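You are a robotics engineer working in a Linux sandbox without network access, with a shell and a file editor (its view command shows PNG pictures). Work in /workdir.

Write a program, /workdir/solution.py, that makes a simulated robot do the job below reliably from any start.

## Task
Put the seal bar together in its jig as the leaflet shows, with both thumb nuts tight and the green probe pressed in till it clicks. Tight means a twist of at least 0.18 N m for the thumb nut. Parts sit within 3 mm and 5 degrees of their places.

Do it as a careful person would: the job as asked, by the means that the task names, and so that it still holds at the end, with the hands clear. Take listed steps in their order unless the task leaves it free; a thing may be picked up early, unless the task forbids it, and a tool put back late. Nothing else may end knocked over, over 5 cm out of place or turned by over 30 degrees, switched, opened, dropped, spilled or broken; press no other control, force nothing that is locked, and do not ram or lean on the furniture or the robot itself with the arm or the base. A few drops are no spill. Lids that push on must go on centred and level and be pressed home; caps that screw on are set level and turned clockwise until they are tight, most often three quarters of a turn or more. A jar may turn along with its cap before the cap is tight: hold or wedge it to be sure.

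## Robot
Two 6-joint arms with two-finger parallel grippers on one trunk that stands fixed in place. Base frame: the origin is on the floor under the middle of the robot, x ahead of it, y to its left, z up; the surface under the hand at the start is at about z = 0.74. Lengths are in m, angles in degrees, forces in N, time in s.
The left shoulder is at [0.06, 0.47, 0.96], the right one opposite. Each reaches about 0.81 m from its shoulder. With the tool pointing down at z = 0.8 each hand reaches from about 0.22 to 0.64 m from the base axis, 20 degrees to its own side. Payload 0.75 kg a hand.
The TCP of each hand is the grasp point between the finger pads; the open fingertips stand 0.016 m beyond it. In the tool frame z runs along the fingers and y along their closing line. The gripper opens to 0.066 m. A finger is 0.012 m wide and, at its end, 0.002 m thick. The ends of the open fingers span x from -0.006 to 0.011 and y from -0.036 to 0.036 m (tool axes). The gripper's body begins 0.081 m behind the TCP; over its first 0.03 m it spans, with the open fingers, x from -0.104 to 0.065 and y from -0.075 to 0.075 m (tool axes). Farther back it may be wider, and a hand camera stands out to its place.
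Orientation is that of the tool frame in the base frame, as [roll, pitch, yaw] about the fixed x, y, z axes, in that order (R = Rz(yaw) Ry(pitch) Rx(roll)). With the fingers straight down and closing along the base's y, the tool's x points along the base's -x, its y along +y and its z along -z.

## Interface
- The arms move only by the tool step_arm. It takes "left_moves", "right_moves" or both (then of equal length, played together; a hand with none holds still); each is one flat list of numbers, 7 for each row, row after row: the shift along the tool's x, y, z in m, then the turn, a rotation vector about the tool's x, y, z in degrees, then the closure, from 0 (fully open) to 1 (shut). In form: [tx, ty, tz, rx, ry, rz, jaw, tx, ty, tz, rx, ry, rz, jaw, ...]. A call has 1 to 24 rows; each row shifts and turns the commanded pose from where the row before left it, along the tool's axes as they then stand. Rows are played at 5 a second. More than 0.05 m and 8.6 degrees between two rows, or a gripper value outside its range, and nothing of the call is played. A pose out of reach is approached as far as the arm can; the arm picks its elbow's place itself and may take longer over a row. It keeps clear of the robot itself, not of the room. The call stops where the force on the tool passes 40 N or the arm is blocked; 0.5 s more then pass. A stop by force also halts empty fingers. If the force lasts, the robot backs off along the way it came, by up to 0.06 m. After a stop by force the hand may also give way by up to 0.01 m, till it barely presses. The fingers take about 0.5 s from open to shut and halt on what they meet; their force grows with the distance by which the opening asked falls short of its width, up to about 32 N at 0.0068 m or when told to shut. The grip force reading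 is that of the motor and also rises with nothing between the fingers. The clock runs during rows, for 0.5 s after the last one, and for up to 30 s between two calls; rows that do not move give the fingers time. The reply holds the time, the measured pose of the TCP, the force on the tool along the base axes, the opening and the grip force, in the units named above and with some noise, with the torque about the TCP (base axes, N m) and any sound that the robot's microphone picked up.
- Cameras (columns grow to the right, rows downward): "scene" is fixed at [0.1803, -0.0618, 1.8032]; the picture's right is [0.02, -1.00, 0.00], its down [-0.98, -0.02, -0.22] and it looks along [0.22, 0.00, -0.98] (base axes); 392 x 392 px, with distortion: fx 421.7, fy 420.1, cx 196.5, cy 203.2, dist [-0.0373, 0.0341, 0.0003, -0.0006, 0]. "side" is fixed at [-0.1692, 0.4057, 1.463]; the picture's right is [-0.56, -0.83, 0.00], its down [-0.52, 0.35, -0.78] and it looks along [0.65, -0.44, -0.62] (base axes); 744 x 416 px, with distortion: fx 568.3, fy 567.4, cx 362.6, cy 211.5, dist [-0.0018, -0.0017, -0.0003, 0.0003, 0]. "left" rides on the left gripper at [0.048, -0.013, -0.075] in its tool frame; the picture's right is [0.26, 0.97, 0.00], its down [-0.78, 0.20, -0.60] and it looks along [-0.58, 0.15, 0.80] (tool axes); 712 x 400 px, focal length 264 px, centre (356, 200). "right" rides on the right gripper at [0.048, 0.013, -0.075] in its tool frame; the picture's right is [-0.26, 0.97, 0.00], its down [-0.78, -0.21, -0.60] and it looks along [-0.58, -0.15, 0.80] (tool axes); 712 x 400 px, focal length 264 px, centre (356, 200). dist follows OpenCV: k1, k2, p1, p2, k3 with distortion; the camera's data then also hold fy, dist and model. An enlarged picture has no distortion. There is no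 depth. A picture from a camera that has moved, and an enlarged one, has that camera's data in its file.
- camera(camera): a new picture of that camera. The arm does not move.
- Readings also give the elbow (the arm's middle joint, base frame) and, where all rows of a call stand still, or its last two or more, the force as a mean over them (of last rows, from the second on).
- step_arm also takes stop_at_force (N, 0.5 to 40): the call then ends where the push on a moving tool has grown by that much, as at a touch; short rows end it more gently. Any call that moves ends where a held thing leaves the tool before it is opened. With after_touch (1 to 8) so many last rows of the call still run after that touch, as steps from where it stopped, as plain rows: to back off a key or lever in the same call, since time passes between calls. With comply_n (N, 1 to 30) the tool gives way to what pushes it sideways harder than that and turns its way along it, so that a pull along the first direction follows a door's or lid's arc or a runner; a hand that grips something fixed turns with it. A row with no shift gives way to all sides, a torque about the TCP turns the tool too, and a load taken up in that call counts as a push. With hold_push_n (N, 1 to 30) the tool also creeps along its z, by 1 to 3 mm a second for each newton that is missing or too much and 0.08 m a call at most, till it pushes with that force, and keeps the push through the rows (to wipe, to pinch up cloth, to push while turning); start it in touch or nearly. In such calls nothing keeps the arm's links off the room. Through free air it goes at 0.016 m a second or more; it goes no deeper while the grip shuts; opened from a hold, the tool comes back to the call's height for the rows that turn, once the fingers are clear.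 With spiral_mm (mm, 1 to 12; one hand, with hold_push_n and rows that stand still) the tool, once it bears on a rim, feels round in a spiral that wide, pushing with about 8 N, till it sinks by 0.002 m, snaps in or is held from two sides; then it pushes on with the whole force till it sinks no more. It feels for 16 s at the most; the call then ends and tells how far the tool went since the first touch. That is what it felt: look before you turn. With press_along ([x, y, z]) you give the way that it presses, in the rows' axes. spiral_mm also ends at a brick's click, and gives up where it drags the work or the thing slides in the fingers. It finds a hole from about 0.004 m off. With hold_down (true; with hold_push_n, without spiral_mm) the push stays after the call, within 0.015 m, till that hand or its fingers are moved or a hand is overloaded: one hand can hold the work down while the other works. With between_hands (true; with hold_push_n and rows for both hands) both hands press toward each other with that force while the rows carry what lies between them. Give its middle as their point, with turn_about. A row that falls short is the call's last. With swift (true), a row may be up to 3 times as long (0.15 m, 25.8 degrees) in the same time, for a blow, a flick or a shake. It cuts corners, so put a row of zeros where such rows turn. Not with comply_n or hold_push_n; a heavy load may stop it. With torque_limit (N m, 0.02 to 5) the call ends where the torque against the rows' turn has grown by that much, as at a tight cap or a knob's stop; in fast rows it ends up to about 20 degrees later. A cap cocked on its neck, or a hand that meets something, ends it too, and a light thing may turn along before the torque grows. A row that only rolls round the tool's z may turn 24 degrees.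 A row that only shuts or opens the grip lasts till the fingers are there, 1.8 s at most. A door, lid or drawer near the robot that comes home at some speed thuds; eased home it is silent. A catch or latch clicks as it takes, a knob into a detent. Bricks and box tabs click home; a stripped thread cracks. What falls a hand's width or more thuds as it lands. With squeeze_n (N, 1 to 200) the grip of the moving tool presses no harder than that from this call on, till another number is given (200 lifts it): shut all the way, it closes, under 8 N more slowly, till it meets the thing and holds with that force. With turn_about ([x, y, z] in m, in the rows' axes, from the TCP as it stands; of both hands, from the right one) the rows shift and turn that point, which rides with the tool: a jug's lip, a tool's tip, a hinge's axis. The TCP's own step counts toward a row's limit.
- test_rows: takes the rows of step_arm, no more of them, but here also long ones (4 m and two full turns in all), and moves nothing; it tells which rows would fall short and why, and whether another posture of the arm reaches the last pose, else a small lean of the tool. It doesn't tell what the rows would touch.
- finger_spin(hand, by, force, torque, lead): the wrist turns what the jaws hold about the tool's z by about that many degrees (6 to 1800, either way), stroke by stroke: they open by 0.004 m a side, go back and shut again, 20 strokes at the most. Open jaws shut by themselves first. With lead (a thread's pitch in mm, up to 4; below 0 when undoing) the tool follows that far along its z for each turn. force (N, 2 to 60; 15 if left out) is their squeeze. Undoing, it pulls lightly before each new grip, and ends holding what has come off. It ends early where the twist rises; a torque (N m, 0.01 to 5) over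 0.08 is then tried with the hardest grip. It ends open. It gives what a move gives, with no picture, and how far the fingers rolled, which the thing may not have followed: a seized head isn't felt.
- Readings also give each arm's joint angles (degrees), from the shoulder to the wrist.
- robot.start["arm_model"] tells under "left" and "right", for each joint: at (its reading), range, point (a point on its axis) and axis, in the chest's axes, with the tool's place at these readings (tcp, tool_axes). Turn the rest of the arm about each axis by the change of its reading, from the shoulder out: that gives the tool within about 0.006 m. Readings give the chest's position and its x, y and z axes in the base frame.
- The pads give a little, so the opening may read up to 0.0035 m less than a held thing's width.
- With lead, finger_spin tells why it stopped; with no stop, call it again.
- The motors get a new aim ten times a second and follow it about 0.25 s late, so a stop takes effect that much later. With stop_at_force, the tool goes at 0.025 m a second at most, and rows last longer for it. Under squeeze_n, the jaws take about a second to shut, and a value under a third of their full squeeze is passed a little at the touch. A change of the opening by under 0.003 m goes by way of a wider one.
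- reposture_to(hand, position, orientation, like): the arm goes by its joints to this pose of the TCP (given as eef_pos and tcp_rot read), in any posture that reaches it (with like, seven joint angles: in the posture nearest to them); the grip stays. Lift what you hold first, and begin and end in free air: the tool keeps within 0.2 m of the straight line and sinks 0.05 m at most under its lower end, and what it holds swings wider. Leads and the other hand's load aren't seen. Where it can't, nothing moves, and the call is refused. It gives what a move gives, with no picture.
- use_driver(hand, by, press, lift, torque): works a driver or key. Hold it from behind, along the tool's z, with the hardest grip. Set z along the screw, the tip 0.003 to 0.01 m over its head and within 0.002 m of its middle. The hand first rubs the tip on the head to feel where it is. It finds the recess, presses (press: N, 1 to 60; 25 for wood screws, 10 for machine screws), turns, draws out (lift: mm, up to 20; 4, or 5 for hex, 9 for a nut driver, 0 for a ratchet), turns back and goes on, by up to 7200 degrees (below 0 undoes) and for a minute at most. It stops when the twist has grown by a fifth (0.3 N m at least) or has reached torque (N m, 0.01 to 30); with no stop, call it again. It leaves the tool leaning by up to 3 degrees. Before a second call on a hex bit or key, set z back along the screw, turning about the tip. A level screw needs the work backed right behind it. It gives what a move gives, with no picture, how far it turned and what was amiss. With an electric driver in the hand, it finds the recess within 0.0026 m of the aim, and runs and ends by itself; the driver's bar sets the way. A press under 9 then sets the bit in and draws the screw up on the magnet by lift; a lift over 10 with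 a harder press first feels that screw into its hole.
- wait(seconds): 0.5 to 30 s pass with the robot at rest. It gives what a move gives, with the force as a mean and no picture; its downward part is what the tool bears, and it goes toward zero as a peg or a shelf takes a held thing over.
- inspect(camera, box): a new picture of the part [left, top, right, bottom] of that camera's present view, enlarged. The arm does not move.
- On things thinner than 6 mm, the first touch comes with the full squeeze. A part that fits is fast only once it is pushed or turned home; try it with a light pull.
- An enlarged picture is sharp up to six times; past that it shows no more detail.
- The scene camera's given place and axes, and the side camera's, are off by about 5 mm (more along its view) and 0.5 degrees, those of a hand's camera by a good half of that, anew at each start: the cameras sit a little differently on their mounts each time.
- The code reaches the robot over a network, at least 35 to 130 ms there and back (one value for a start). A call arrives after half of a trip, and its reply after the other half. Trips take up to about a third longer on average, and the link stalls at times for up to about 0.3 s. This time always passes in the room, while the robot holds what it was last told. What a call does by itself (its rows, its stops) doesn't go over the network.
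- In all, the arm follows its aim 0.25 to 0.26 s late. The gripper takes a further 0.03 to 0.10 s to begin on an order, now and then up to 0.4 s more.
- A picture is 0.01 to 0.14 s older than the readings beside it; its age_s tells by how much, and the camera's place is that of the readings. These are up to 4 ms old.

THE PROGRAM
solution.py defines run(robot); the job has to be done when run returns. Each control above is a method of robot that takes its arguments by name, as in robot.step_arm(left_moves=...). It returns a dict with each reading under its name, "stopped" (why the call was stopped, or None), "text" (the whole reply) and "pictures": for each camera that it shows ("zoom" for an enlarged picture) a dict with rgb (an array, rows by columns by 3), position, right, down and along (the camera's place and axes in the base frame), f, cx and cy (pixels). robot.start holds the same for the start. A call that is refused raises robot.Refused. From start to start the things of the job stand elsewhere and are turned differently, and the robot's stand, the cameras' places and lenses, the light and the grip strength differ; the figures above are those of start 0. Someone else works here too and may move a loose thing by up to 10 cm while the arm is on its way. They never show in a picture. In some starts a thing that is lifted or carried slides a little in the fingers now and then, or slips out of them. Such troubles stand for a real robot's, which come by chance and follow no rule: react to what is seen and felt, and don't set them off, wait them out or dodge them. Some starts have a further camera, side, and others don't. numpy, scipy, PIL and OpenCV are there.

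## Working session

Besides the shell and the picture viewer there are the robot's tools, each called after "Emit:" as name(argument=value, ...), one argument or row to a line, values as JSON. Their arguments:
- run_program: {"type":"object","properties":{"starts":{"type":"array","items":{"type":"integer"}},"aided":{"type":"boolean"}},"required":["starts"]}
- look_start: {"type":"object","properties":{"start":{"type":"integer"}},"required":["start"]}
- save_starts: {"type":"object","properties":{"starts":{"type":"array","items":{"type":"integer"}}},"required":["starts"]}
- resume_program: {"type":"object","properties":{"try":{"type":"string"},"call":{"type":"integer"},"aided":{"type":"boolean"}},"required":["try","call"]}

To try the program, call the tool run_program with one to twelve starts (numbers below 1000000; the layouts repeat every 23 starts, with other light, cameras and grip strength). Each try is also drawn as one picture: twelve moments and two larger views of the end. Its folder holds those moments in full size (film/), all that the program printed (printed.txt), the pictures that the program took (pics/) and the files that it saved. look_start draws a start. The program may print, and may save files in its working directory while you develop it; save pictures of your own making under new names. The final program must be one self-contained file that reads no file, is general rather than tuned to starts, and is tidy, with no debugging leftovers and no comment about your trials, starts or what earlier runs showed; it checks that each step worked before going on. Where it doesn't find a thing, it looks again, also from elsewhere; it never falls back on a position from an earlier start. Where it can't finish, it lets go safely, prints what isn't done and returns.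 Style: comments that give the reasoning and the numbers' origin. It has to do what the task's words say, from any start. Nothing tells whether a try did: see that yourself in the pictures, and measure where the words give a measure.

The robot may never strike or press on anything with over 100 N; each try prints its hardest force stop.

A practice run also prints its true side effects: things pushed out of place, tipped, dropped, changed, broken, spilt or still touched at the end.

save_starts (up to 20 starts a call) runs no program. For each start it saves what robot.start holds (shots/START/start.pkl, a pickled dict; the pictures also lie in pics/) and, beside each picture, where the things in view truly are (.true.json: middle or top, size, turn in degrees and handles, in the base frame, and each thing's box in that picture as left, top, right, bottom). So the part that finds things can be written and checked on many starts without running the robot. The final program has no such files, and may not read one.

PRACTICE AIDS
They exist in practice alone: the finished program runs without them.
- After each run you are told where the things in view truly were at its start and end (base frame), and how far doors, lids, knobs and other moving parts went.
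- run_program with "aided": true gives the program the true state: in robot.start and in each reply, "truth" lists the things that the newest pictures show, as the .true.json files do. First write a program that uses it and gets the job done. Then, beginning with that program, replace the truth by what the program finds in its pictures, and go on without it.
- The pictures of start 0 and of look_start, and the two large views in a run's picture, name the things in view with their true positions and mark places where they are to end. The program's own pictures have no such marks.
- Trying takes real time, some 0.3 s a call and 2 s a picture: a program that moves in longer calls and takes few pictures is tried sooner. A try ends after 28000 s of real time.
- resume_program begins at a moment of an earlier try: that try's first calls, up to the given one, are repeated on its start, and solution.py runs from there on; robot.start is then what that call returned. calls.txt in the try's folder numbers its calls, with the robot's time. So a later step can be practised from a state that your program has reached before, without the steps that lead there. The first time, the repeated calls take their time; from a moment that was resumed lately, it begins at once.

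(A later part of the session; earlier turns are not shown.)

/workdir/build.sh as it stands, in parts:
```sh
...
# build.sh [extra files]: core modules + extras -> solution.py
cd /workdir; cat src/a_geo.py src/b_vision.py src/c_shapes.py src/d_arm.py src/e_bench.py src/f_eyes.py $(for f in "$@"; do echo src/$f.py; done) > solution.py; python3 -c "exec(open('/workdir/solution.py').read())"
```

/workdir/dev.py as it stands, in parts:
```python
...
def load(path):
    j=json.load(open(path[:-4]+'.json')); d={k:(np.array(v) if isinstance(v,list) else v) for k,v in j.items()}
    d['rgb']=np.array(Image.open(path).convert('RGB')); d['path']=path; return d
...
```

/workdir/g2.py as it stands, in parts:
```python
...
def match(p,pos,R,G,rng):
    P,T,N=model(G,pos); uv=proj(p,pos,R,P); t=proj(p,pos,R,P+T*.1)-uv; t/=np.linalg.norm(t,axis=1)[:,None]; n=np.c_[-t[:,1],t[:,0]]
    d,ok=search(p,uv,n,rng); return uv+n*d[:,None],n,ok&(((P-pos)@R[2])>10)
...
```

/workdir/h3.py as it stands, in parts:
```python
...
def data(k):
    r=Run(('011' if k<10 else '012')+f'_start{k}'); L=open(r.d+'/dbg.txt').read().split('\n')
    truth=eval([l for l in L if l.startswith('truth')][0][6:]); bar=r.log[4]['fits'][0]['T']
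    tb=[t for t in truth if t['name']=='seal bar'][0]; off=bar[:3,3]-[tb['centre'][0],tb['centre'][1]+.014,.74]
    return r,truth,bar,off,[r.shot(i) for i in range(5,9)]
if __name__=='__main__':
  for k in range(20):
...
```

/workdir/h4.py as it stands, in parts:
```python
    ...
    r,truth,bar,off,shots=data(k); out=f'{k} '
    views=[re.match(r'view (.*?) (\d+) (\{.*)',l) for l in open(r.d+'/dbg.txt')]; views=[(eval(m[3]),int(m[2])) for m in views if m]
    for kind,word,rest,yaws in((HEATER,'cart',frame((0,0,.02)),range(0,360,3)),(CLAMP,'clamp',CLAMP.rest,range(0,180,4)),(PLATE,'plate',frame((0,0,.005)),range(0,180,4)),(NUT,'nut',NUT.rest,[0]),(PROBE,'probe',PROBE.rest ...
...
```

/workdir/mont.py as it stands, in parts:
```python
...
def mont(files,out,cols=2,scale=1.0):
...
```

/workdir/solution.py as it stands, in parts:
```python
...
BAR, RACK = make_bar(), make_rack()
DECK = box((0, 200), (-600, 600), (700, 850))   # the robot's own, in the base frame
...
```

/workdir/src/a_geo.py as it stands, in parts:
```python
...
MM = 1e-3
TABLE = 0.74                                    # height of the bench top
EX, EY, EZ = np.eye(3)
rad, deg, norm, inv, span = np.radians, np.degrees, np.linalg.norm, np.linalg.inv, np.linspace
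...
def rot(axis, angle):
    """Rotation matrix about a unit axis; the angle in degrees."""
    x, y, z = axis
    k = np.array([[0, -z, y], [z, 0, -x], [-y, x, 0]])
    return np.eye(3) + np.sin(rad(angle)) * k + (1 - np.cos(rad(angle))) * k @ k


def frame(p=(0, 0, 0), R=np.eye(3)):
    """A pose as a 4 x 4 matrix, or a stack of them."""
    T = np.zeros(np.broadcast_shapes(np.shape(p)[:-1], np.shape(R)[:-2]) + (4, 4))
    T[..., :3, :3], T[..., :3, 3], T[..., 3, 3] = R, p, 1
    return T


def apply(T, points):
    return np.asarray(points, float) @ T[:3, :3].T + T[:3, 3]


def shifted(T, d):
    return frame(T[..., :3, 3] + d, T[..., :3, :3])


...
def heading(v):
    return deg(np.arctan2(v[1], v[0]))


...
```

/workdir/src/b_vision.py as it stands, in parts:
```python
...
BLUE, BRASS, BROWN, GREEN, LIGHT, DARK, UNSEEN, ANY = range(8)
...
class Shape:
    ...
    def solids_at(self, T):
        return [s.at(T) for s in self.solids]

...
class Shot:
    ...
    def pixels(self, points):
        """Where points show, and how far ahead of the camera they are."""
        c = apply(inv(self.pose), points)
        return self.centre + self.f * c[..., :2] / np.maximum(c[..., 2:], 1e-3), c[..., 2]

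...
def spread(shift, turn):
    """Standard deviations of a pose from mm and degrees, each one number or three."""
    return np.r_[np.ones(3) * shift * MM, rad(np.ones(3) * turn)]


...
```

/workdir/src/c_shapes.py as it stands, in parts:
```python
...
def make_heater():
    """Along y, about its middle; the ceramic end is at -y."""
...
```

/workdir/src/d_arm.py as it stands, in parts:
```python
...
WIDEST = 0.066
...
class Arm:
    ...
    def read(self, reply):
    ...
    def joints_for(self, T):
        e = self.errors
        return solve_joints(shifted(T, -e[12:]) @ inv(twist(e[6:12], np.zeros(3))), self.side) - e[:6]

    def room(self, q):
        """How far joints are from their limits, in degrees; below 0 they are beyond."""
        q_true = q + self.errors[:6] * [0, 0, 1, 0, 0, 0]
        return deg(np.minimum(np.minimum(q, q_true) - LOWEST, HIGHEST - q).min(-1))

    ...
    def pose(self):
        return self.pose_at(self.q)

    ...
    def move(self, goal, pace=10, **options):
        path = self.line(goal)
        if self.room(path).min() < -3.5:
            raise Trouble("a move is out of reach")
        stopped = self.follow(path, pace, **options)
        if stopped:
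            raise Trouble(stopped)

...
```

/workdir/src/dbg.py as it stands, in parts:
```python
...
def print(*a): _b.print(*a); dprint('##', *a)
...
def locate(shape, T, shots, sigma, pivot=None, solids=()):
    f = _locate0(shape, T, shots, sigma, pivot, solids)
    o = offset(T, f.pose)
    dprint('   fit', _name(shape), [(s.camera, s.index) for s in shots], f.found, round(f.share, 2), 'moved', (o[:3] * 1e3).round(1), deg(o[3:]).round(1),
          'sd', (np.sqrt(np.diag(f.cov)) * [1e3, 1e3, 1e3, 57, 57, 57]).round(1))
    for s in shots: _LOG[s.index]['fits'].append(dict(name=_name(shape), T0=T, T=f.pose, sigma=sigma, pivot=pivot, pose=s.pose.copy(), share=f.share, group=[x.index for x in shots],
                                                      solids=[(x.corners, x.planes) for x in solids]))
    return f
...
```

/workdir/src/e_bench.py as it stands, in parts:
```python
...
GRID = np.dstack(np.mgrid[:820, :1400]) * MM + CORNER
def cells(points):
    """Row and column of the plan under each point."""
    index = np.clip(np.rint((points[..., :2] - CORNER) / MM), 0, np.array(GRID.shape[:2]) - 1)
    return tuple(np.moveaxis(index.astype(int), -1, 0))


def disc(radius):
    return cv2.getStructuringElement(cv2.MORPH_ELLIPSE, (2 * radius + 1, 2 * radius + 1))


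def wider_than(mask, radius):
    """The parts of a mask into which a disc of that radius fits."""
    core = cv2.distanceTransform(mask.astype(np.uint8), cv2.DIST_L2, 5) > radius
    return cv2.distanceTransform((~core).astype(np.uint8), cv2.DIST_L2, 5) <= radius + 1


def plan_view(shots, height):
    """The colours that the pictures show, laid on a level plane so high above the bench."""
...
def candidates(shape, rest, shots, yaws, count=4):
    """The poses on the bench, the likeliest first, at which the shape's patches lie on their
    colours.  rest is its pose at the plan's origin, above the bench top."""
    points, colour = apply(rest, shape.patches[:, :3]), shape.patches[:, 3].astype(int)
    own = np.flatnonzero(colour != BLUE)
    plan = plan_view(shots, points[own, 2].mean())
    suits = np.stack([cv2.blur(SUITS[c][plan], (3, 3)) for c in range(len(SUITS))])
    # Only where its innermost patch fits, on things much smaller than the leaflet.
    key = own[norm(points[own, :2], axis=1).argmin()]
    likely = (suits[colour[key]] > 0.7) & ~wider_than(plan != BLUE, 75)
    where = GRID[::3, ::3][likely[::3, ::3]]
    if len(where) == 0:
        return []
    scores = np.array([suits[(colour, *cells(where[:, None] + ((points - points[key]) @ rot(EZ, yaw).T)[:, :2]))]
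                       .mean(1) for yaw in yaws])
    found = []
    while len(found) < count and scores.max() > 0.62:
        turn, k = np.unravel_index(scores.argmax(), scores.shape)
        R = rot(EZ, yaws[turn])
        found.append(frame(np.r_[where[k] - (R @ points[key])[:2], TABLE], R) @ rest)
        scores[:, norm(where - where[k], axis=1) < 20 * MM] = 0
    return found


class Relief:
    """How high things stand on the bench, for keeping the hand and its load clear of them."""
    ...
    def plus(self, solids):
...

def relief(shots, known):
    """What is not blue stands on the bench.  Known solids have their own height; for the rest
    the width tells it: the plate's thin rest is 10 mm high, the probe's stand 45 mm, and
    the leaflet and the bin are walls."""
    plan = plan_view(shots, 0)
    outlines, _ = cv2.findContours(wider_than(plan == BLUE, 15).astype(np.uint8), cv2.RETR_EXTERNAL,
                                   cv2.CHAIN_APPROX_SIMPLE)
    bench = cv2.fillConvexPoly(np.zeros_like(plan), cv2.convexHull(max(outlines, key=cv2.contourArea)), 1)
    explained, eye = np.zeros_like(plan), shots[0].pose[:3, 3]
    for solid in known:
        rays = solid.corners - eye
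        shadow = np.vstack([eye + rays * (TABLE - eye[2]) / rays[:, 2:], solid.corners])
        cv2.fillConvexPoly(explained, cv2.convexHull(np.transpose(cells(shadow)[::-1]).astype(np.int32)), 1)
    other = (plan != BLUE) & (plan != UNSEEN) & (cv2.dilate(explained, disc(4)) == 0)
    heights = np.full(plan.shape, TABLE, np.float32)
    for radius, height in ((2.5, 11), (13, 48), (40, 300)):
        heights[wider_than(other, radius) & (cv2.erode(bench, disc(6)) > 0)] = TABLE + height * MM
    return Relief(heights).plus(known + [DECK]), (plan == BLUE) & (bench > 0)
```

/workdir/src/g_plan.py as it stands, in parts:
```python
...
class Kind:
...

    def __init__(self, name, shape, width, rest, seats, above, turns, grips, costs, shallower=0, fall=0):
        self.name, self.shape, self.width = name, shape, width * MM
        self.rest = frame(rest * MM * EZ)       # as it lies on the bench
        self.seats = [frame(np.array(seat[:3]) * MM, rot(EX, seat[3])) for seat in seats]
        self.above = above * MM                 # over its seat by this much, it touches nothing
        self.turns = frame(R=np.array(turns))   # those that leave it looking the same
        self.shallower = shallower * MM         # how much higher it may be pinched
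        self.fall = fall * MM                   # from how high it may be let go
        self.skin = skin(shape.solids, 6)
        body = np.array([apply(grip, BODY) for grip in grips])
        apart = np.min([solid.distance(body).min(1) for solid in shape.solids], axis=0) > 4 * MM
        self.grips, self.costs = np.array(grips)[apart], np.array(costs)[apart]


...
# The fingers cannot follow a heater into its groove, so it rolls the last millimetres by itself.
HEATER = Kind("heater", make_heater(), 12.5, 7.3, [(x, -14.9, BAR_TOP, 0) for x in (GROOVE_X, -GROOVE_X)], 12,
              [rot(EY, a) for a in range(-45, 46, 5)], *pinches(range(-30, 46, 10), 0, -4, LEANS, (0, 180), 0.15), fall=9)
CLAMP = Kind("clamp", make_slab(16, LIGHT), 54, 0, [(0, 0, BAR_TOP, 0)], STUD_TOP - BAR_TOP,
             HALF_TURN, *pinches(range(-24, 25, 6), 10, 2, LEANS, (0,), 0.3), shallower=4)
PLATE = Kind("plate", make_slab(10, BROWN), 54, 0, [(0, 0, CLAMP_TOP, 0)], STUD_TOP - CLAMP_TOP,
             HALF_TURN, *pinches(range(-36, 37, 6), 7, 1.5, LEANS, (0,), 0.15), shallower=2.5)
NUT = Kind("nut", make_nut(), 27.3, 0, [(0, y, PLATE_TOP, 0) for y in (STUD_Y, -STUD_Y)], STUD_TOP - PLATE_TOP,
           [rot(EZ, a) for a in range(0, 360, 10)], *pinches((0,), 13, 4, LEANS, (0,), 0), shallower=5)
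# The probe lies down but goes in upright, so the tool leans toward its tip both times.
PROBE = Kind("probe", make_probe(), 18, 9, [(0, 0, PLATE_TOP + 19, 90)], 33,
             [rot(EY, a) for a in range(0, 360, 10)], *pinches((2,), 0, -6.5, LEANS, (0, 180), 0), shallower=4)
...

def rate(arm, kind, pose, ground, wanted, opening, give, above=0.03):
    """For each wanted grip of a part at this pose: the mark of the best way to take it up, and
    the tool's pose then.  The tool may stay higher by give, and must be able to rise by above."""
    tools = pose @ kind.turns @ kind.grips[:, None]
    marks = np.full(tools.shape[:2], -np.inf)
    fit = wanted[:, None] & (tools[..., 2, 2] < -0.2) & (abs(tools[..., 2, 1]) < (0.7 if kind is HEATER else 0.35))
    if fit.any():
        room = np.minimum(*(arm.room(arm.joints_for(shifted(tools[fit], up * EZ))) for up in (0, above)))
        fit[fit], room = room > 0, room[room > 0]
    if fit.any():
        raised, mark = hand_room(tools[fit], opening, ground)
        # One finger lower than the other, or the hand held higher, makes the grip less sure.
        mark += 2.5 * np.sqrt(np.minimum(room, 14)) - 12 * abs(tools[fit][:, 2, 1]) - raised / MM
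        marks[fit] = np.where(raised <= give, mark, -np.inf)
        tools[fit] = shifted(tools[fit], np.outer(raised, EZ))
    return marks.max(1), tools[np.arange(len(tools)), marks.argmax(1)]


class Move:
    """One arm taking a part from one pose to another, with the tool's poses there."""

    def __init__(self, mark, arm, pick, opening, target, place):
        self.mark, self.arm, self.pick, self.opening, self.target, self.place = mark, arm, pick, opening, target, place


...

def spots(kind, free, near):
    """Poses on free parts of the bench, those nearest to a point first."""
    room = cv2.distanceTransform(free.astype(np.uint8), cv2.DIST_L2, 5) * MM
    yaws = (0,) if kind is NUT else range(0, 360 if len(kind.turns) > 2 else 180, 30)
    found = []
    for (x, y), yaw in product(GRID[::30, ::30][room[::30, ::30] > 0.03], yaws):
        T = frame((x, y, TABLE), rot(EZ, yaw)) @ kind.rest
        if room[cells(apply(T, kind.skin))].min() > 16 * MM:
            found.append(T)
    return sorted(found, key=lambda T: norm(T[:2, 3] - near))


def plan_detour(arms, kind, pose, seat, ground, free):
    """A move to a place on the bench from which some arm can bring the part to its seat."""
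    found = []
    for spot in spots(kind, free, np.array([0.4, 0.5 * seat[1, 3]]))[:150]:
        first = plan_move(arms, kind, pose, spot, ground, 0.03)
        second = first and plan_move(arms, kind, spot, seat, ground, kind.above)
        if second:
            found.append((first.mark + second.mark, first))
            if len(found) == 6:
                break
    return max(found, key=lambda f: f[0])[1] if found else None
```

```bash
cd /workdir; python3 - <<'E'
s=open('src/e_bench.py').read()
i=s.index("def relief(shots, known)")
s=s[:i]+'''def bench_front(shots, bar):
    """The x of the bench's front edge, where the dark floor gives way to the top."""
    x = np.arange(0.15, bar[0, 3] - 0.1, 2 * MM)
    points = np.dstack([*np.meshgrid(x, span(-0.35, 0.35, 50)), np.full((50, len(x)), TABLE)])
    blue = np.zeros(points.shape[:2])
    for shot in shots:
        uv = shot.pixels(points)[0].astype(np.float32)
        blue = np.maximum(blue, cv2.remap(shot.rgb[..., 2] - shot.rgb[..., 0], uv, None, cv2.INTER_NEAREST))
    return x[2 + np.median(blue[:, 4:] - blue[:, :-4], axis=0).argmax()]


def relief(shots, bar, known):
    """The relief of all but the known solids, and the free part of the bench.  What is not
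    blue stands on the bench, and its width tells its height: the plate's thin rest is 10 mm
    high, the probe's stand 45 mm, and the leaflet and the bin behind the bar are walls."""
    plan, eye = plan_view(shots, 0), shots[0].pose[:3, 3]
    explained = np.zeros_like(plan)
    for solid in known:
        rays = solid.corners - eye
        shadow = np.vstack([eye + rays * (TABLE - eye[2]) / rays[:, 2:], solid.corners])
        cv2.fillConvexPoly(explained, cv2.convexHull(np.transpose(cells(shadow)[::-1]).astype(np.int32)), 1)
    bench = GRID[..., 0] > bench_front(shots, bar) + 5 * MM
    other = bench & (plan != BLUE) & (plan != UNSEEN) & (cv2.dilate(explained, disc(4)) == 0)
    heights = np.full(plan.shape, TABLE, np.float32)
    heights[wider_than(other, 2.5)] = TABLE + 11 * MM
    heights[wider_than(other, 11.5)] = TABLE + 48 * MM
    heights[wider_than(other & (GRID[..., 0] > bar[0, 3]), 35)] = TABLE + 0.27
    free = bench & (plan != UNSEEN) & (heights == np.float32(TABLE)) & (explained == 0)
    return Relief(heights).plus([DECK]), free
'''
s=s.replace("rest is its pose at the plan's origin, above the bench top.","rest is its pose over the point of the bench top that it stands on.")
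open('src/e_bench.py','w').write(s)

s=open('src/g_plan.py').read()
s=s.replace('''def __init__(self, name, shape, width, rest, seats, above, turns, grips, costs, shallower=0, fall=0):
        self.name, self.shape, self.width = name, shape, width * MM
''','''def __init__(self, name, shape, width, rest, yaws, seats, above, turns, grips, costs, shallower=0, fall=0):
        self.name, self.shape, self.width = name, shape, width * MM
        self.yaws = yaws                        # the ways it may point on the bench
''')
s=s.replace("make_heater(), 12.5, 7.3, [","make_heater(), 12.5, 7.3, range(0, 360, 3), [").replace("[rot(EY, a) for a in range(-45, 46, 5)]","[rot(EY, a) for a in range(0, 360, 6)]")
s=s.replace("54, 0, [(0, 0","54, 0, range(0, 180, 3), [(0, 0").replace("27.3, 0, [","27.3, 0, [0], [").replace("18, 9, [","18, 9, range(0, 360, 6), [")
s=s.replace('''def rate(arm, kind, pose, ground, wanted, opening, give, above=0.03):
    """For each wanted grip of a part at this pose: the mark of the best way to take it up, and
    the tool's pose then.  The tool may stay higher by give, and must be able to rise by above."""
    tools = pose @ kind.turns @ kind.grips[:, None]
    marks = np.full(tools.shape[:2], -np.inf)
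    fit = wanted[:, None] & (tools[..., 2, 2] < -0.2)''','''def rate(arm, kind, grips, pose, ground, opening, give, above=0.02):
    """For each grip of a part at this pose: the mark of the best way to hold it so, and the
    tool's pose then.  The tool may stay higher by give, and must be able to rise by above."""
    tools = pose @ kind.turns @ grips[:, None]
    marks = np.full(tools.shape[:2], -np.inf)
    fit = (tools[..., 2, 2] < -0.2)''')
i=s.index("class Move:"); j=s.index("def spots(")
s=s[:i]+'''def rate_place(arm, kind, grips, target, ground):
    return rate(arm, kind, grips, target, ground, kind.width + 5 * MM, kind.fall, kind.above + 5 * MM)


class Move:
    """One arm taking a part from the tool pose pick, with the fingers so far open, to a target."""

    def __init__(self, mark, arm, pick, opening, target):
        self.mark, self.arm, self.pick, self.opening, self.target = mark, arm, pick, opening, target


def plan_move(arms, kind, pose, target, ground):
    """The best move of a part to the target in one grip, or None."""
    moves = []
    for arm in arms:
        there = rate_place(arm, kind, kind.grips, target, ground)[0] - kind.costs
        good = np.argsort(-there)[:min(120, np.isfinite(there).sum())]
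        for spare, cost in ((12, 0), (6, 5)) if len(good) else ():
            opening = min(WIDEST, kind.width + spare * MM)
            here, picks = rate(arm, kind, kind.grips[good], pose, ground, opening, kind.shallower)
            marks = here + there[good] - cost
            if np.isfinite(marks.max()):
                moves.append(Move(marks.max(), arm, picks[marks.argmax()], opening, target))
    return max(moves, key=lambda move: move.mark, default=None)


'''+s[j:]
s=s.replace("    yaws = (0,) if kind is NUT else range(0, 360 if len(kind.turns) > 2 else 180, 30)\n","").replace("room[::30, ::30] > 0.03], yaws)","room[::30, ::30] > 0.03], [a for a in kind.yaws if a % 30 == 0])")
s=s.replace("spot, ground, 0.03)","spot, ground)").replace("seat, ground, kind.above)","seat, ground)")
open('src/g_plan.py','w').write(s)
E
cat > h5.py <<'E'
from h3 import *
import sys
class FakeArm(Arm):
    def __init__(s,name): s.name=name; s.side=1 if name=='right' else -1; s.errors=np.zeros(15)
arms=[FakeArm('left'),FakeArm('right')]
def layout(k):
    fn=f'v/lay{k}.pkl'; r,truth,bar,off,shots=data(k)
    if os.path.exists(fn): loose,rack=pickle.load(open(fn,'rb'))
    else:
        views=[re.match(r'view (.*?) (\d+) (\{.*)',l) for l in open(r.d+'/dbg.txt')]; views=[(eval(m[3]),int(m[2])) for m in views if m]; loose=[]
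        rack=locate(RACK,candidates(RACK,frame(),shots,range(0,180,4),1)[0],shots,spread((3,3,.1),(.1,.1,3))).pose
        for kind,word in((HEATER,'cart'),(CLAMP,'clamp'),(PLATE,'plate'),(NUT,'nut'),(PROBE,'probe')):
            C=candidates(kind.shape,frame((0,0,.02)) if kind is HEATER else kind.rest,shots,kind.yaws,8)
            for t,i in [v for v in views if word in v[0]['name']]:
                T=min(C,key=lambda T:norm(T[:2,3]-off[:2]-t['centre'][:2])+.003*[c is T for c in C].index(True))
                if kind is PLATE: T=shifted(T,[0,0,t['centre'][2]-.745])
                f=locate(kind.shape,T,[r.shot(i)],spread((3,3,.1),(.1,.1,3)) if kind is not PLATE else spread((4,4,.5),(7,7,3))); loose.append((kind.name,f.pose))
        pickle.dump((loose,rack),open(fn,'wb'))
    K={x.name:x for x in(HEATER,CLAMP,PLATE,NUT,PROBE)}
    return shots,bar,[(K[n],T) for n,T in loose],rack
def desc(T): return f'lean {deg(np.arccos(-T[2,2])):.0f}{"u" if T[2,0]<0 else "a"} roll {deg(np.arcsin(T[2,1])):.0f}'
if __name__=='__main__':
  ims=[]
  for k in map(int,sys.argv[1:]):
    shots,bar,loose,rack=layout(k); stack=BAR
    sol=lambda L:[s for kind,T in L for s in kind.shape.solids_at(T)]
    print('== start',k,bar[:2,3].round(3),'front',round(bar[0,3]-bench_front(shots,bar),3))
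    base,free=relief(shots,bar,BAR.solids_at(bar)+RACK.solids_at(rack)+sol(loose))
    g=base.plus(BAR.solids_at(bar)+RACK.solids_at(rack)+sol(loose)); ims.append(cv2.cvtColor(np.clip((g.heights-TABLE)*3500+40*~free,0,255).astype(np.uint8)[::-2,::-2][:,70:-70].copy(),cv2.COLOR_GRAY2RGB))
    for kind in(HEATER,CLAMP,PLATE,NUT,PROBE):
        for seat in kind.seats:
            t0=time.time(); opts=[]
            for item in [l for l in loose if l[0] is kind]:
                g=base.plus(stack.solids_at(bar)+RACK.solids_at(rack)+sol([l for l in loose if l is not item]))
                opts.append((plan_move(arms,kind,item[1],bar@seat,g),item,g))
            m,item,g=max(opts,key=lambda o:o[0].mark if o[0] else -99); txt=''; pose=item[1]
            if not m:
                m=plan_detour(arms,kind,pose,bar@seat,g,free)
                if m: txt=f'DETOUR {m.arm.name} {m.mark:.0f} {desc(m.pick)} to {m.target[:2,3].round(2)} {heading(m.target[:3,0]):.0f}; '; pose=m.target; m=plan_move(arms,kind,pose,bar@seat,g)
            if m:
                G=inv(pose)@m.pick; mk,pl=rate_place(m.arm,kind,G[None],bar@seat,g)
                txt+=f'{m.arm.name} {m.mark:.0f} open {m.opening*1e3:.0f} {desc(m.pick)} y {(apply(G,[0,0,.012])[1])*1e3:.0f} -> {desc(pl[0])} room {m.arm.room(m.arm.joints_for(pl[0])):.0f} up {((pl[0]@inv(G))[2,3]-(bar@seat)[2,3])*1e3:.1f}'
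            print(' ',kind.name,txt or 'NONE',f'{time.time()-t0:.0f}s')
            loose=[l for l in loose if l is not item]; stack=stack.plus(kind.shape,seat)
  mont(ims[:6],'v/a.png',3,1)
E
time python3 h5.py 0 1 3 5 15 16
```

```text
== start 0 [ 0.526 -0.044] front 0.25
  heater left 16 open 24 lean 36u roll 0 y 2 -> lean 42u roll 24 room 4 up 8.9 2s
  heater left 21 open 24 lean 40u roll 0 y 2 -> lean 41u roll 12 room 5 up 7.0 1s
  clamp right 27 open 66 lean 44u roll 0 y 2 -> lean 44u roll -0 room 11 up 0.0 0s
  plate right 30 open 66 lean 35a roll 15 y -0 -> lean 32a roll 0 room 11 up 0.0 0s
  nut right 36 open 39 lean 32u roll -0 y -1 -> lean 32u roll -0 room 13 up 0.0 1s
  nut NONE 25s
  probe right 35 open 30 lean 16a roll 0 y 2 -> lean 74u roll -0 room 10 up 0.0 0s
== start 1 [0.583 0.011] front 0.251
  heater left 14 open 24 lean 36a roll -0 y 12 -> lean 42a roll -24 room 3 up 8.9 1s
  heater left 17 open 24 lean 34u roll 12 y 1 -> lean 36u roll 18 room 5 up 8.0 1s
  clamp NONE 22s
  plate NONE 18s
  nut left 29 open 39 lean 44u roll 0 y -2 -> lean 44u roll 0 room 15 up 0.0 0s
  nut right 35 open 39 lean 36u roll 0 y -1 -> lean 36u roll -0 room 13 up 0.0 0s
  probe right 30 open 30 lean 26u roll 10 y 2 -> lean 66a roll -0 room 7 up 0.0 0s
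== start 3 [ 0.474 -0.054] front 0.25
  heater left 23 open 24 lean 40a roll -0 y 2 -> lean 40a roll -6 room 4 up 6.0 3s
  heater left 27 open 24 lean 40a roll -0 y 2 -> lean 40a roll -0 room 7 up 4.9 2s
  clamp right 34 open 66 lean 4u roll 0 y -0 -> lean 4u roll -0 room 8 up 0.0 0s
  plate right 36 open 66 lean 12u roll -2 y 0 -> lean 12u roll -0 room 15 up 0.0 0s
  nut right 37 open 39 lean 20a roll 0 y 1 -> lean 20a roll 0 room 15 up 0.0 1s
  nut right 37 open 39 lean 20u roll 0 y 0 -> lean 20u roll -0 room 23 up 0.0 0s
  probe NONE 16s
== start 5 [ 0.584 -0.035] front 0.252
  heater DETOUR left 37 lean 12u roll -0 to [ 0.37 -0.01] 0; right 19 open 24 lean 20a roll 0 y -1 -> lean 31a roll 24 room 6 up 8.9 14s
  heater left 10 open 24 lean 38u roll 12 y 22 -> lean 42u roll 24 room 4 up 8.9 0s
  clamp NONE 16s
  plate right 20 open 66 lean 39a roll 3 y 31 -> lean 44a roll 0 room 2 up 0.0 0s
  nut right 32 open 39 lean 44u roll 0 y 3 -> lean 44u roll -0 room 7 up 0.0 0s
  nut right 36 open 39 lean 28u roll 0 y 1 -> lean 28u roll -0 room 14 up 0.0 0s
  probe right 35 open 30 lean 24a roll -0 y 2 -> lean 66u roll -0 room 11 up 0.0 0s
== start 15 [0.578 0.124] front 0.252
  heater left 25 open 24 lean 28u roll -0 y 1 -> lean 29u roll 6 room 6 up 6.0 2s
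  heater left 27 open 24 lean 25a roll -6 y 1 -> lean 24a roll 0 room 8 up 4.9 1s
  clamp left 33 open 66 lean 28a roll 0 y 1 -> lean 28a roll 0 room 7 up 0.0 0s
  plate left 33 open 66 lean 27a roll 2 y 0 -> lean 28a roll 0 room 9 up 0.0 0s
  nut left 35 open 39 lean 32u roll -0 y -1 -> lean 32u roll -0 room 16 up 0.0 0s
  nut DETOUR right 12 lean 48u roll 0 to [ 0.37 -0.01] 0; left 36 open 39 lean 28u roll 0 y -2 -> lean 28u roll -0 room 15 up 0.0 3s
  probe DETOUR right 34 lean 16a roll -0 to [ 0.37 -0.01] 60; left 37 open 30 lean 20a roll -0 y 2 -> lean 70u roll -0 room 13 up 0.0 6s
== start 16 [0.481 0.071] front 0.307
  heater left 32 open 24 lean 24u roll -0 y 1 -> lean 24u roll 0 room 15 up 4.9 3s
  heater left 32 open 24 lean 12u roll 0 y 0 -> lean 12u roll 0 room 15 up 4.9 1s
  clamp left 37 open 66 lean 12u roll 0 y 1 -> lean 12u roll 0 room 15 up 0.0 0s
  plate right 26 open 66 lean 44u roll 1 y 1 -> lean 44u roll -0 room 5 up 0.0 0s
  nut left 37 open 39 lean 20u roll 0 y -1 -> lean 20u roll -0 room 25 up 0.0 1s
  nut right 33 open 39 lean 16u roll -0 y 1 -> lean 16u roll -0 room 6 up 0.0 0s
  probe right 19 open 30 lean 25a roll 20 y 2 -> lean 74u roll -0 room 3 up 0.0 0s
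real	3m1.858s
user	3m3.892s
sys	0m5.511s
```

View /workdir/v/a.png

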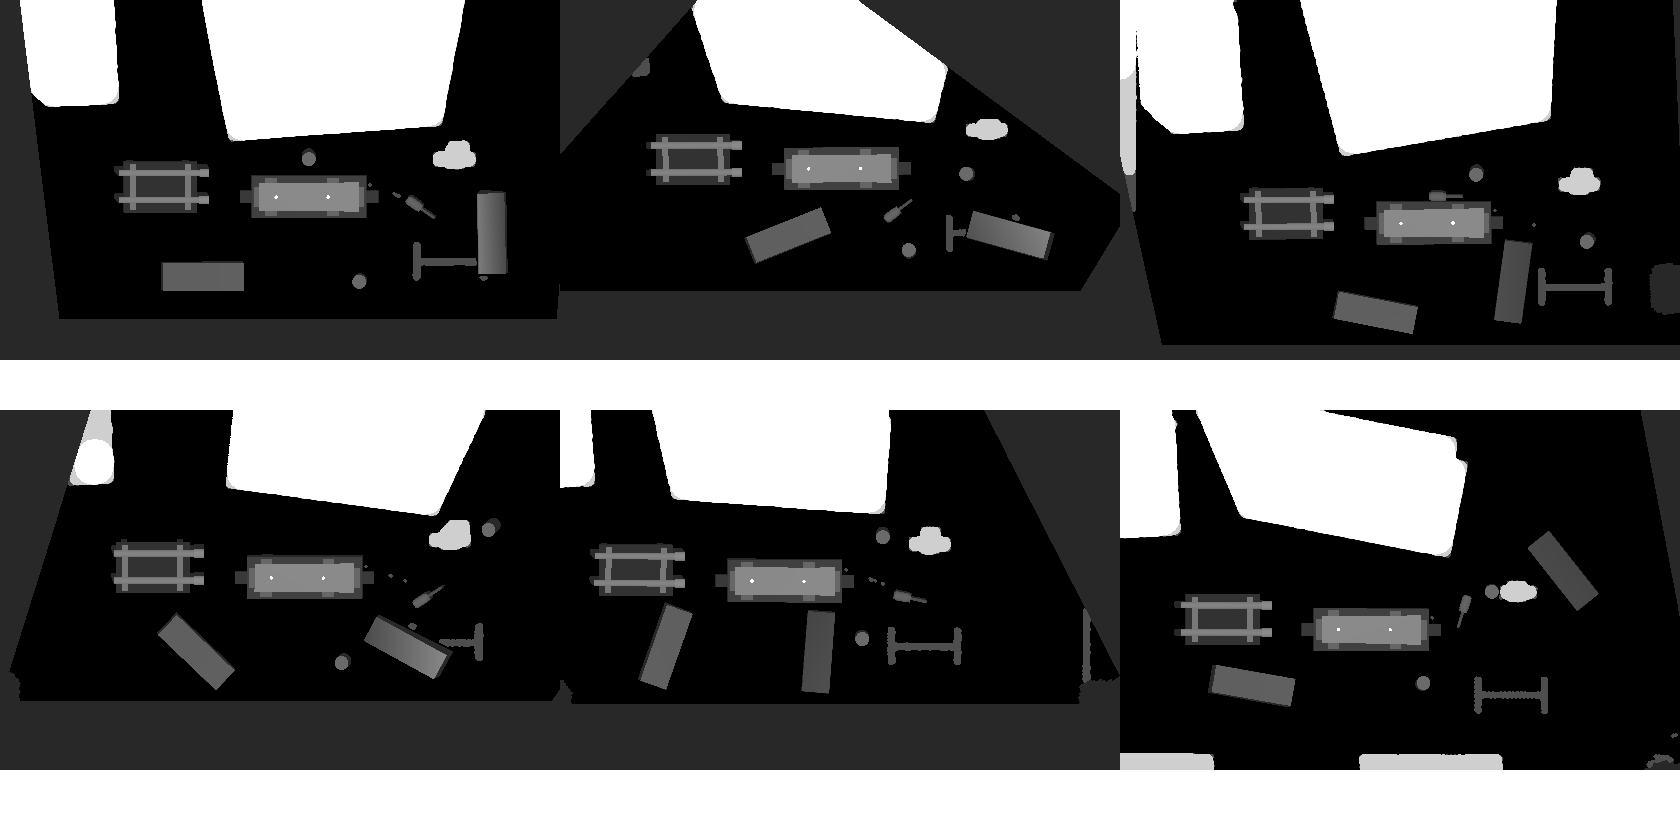

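```bash
cd /workdir && ls && wc -l src/*.py
```

```text
build.sh
dbg.txt
dev.py
dims.py
g1.py
g10.py
g2.py
g3.py
g4.py
g5.py
g6.py
g7.py
g8.py
g9.py
h1.py
h2.py
h3.py
h4.py
h5.py
lib.py
mont.py
pics
runs
shots
show.py
solution.py
src
start0
t1.py
t2.py
t3.py
t4.py
v
  116 src/a_geo.py
  309 src/b_vision.py
  131 src/c_shapes.py
  234 src/d_arm.py
   43 src/dbg.py
  112 src/e_bench.py
   83 src/f_eyes.py
  126 src/g_plan.py
   66 src/k0.py
   38 src/x0.py
   18 src/x1.py
   15 src/x2.py
   28 src/x3.py
   35 src/x4.py
   12 src/x5.py
   12 src/x6.py
 1378 total
```

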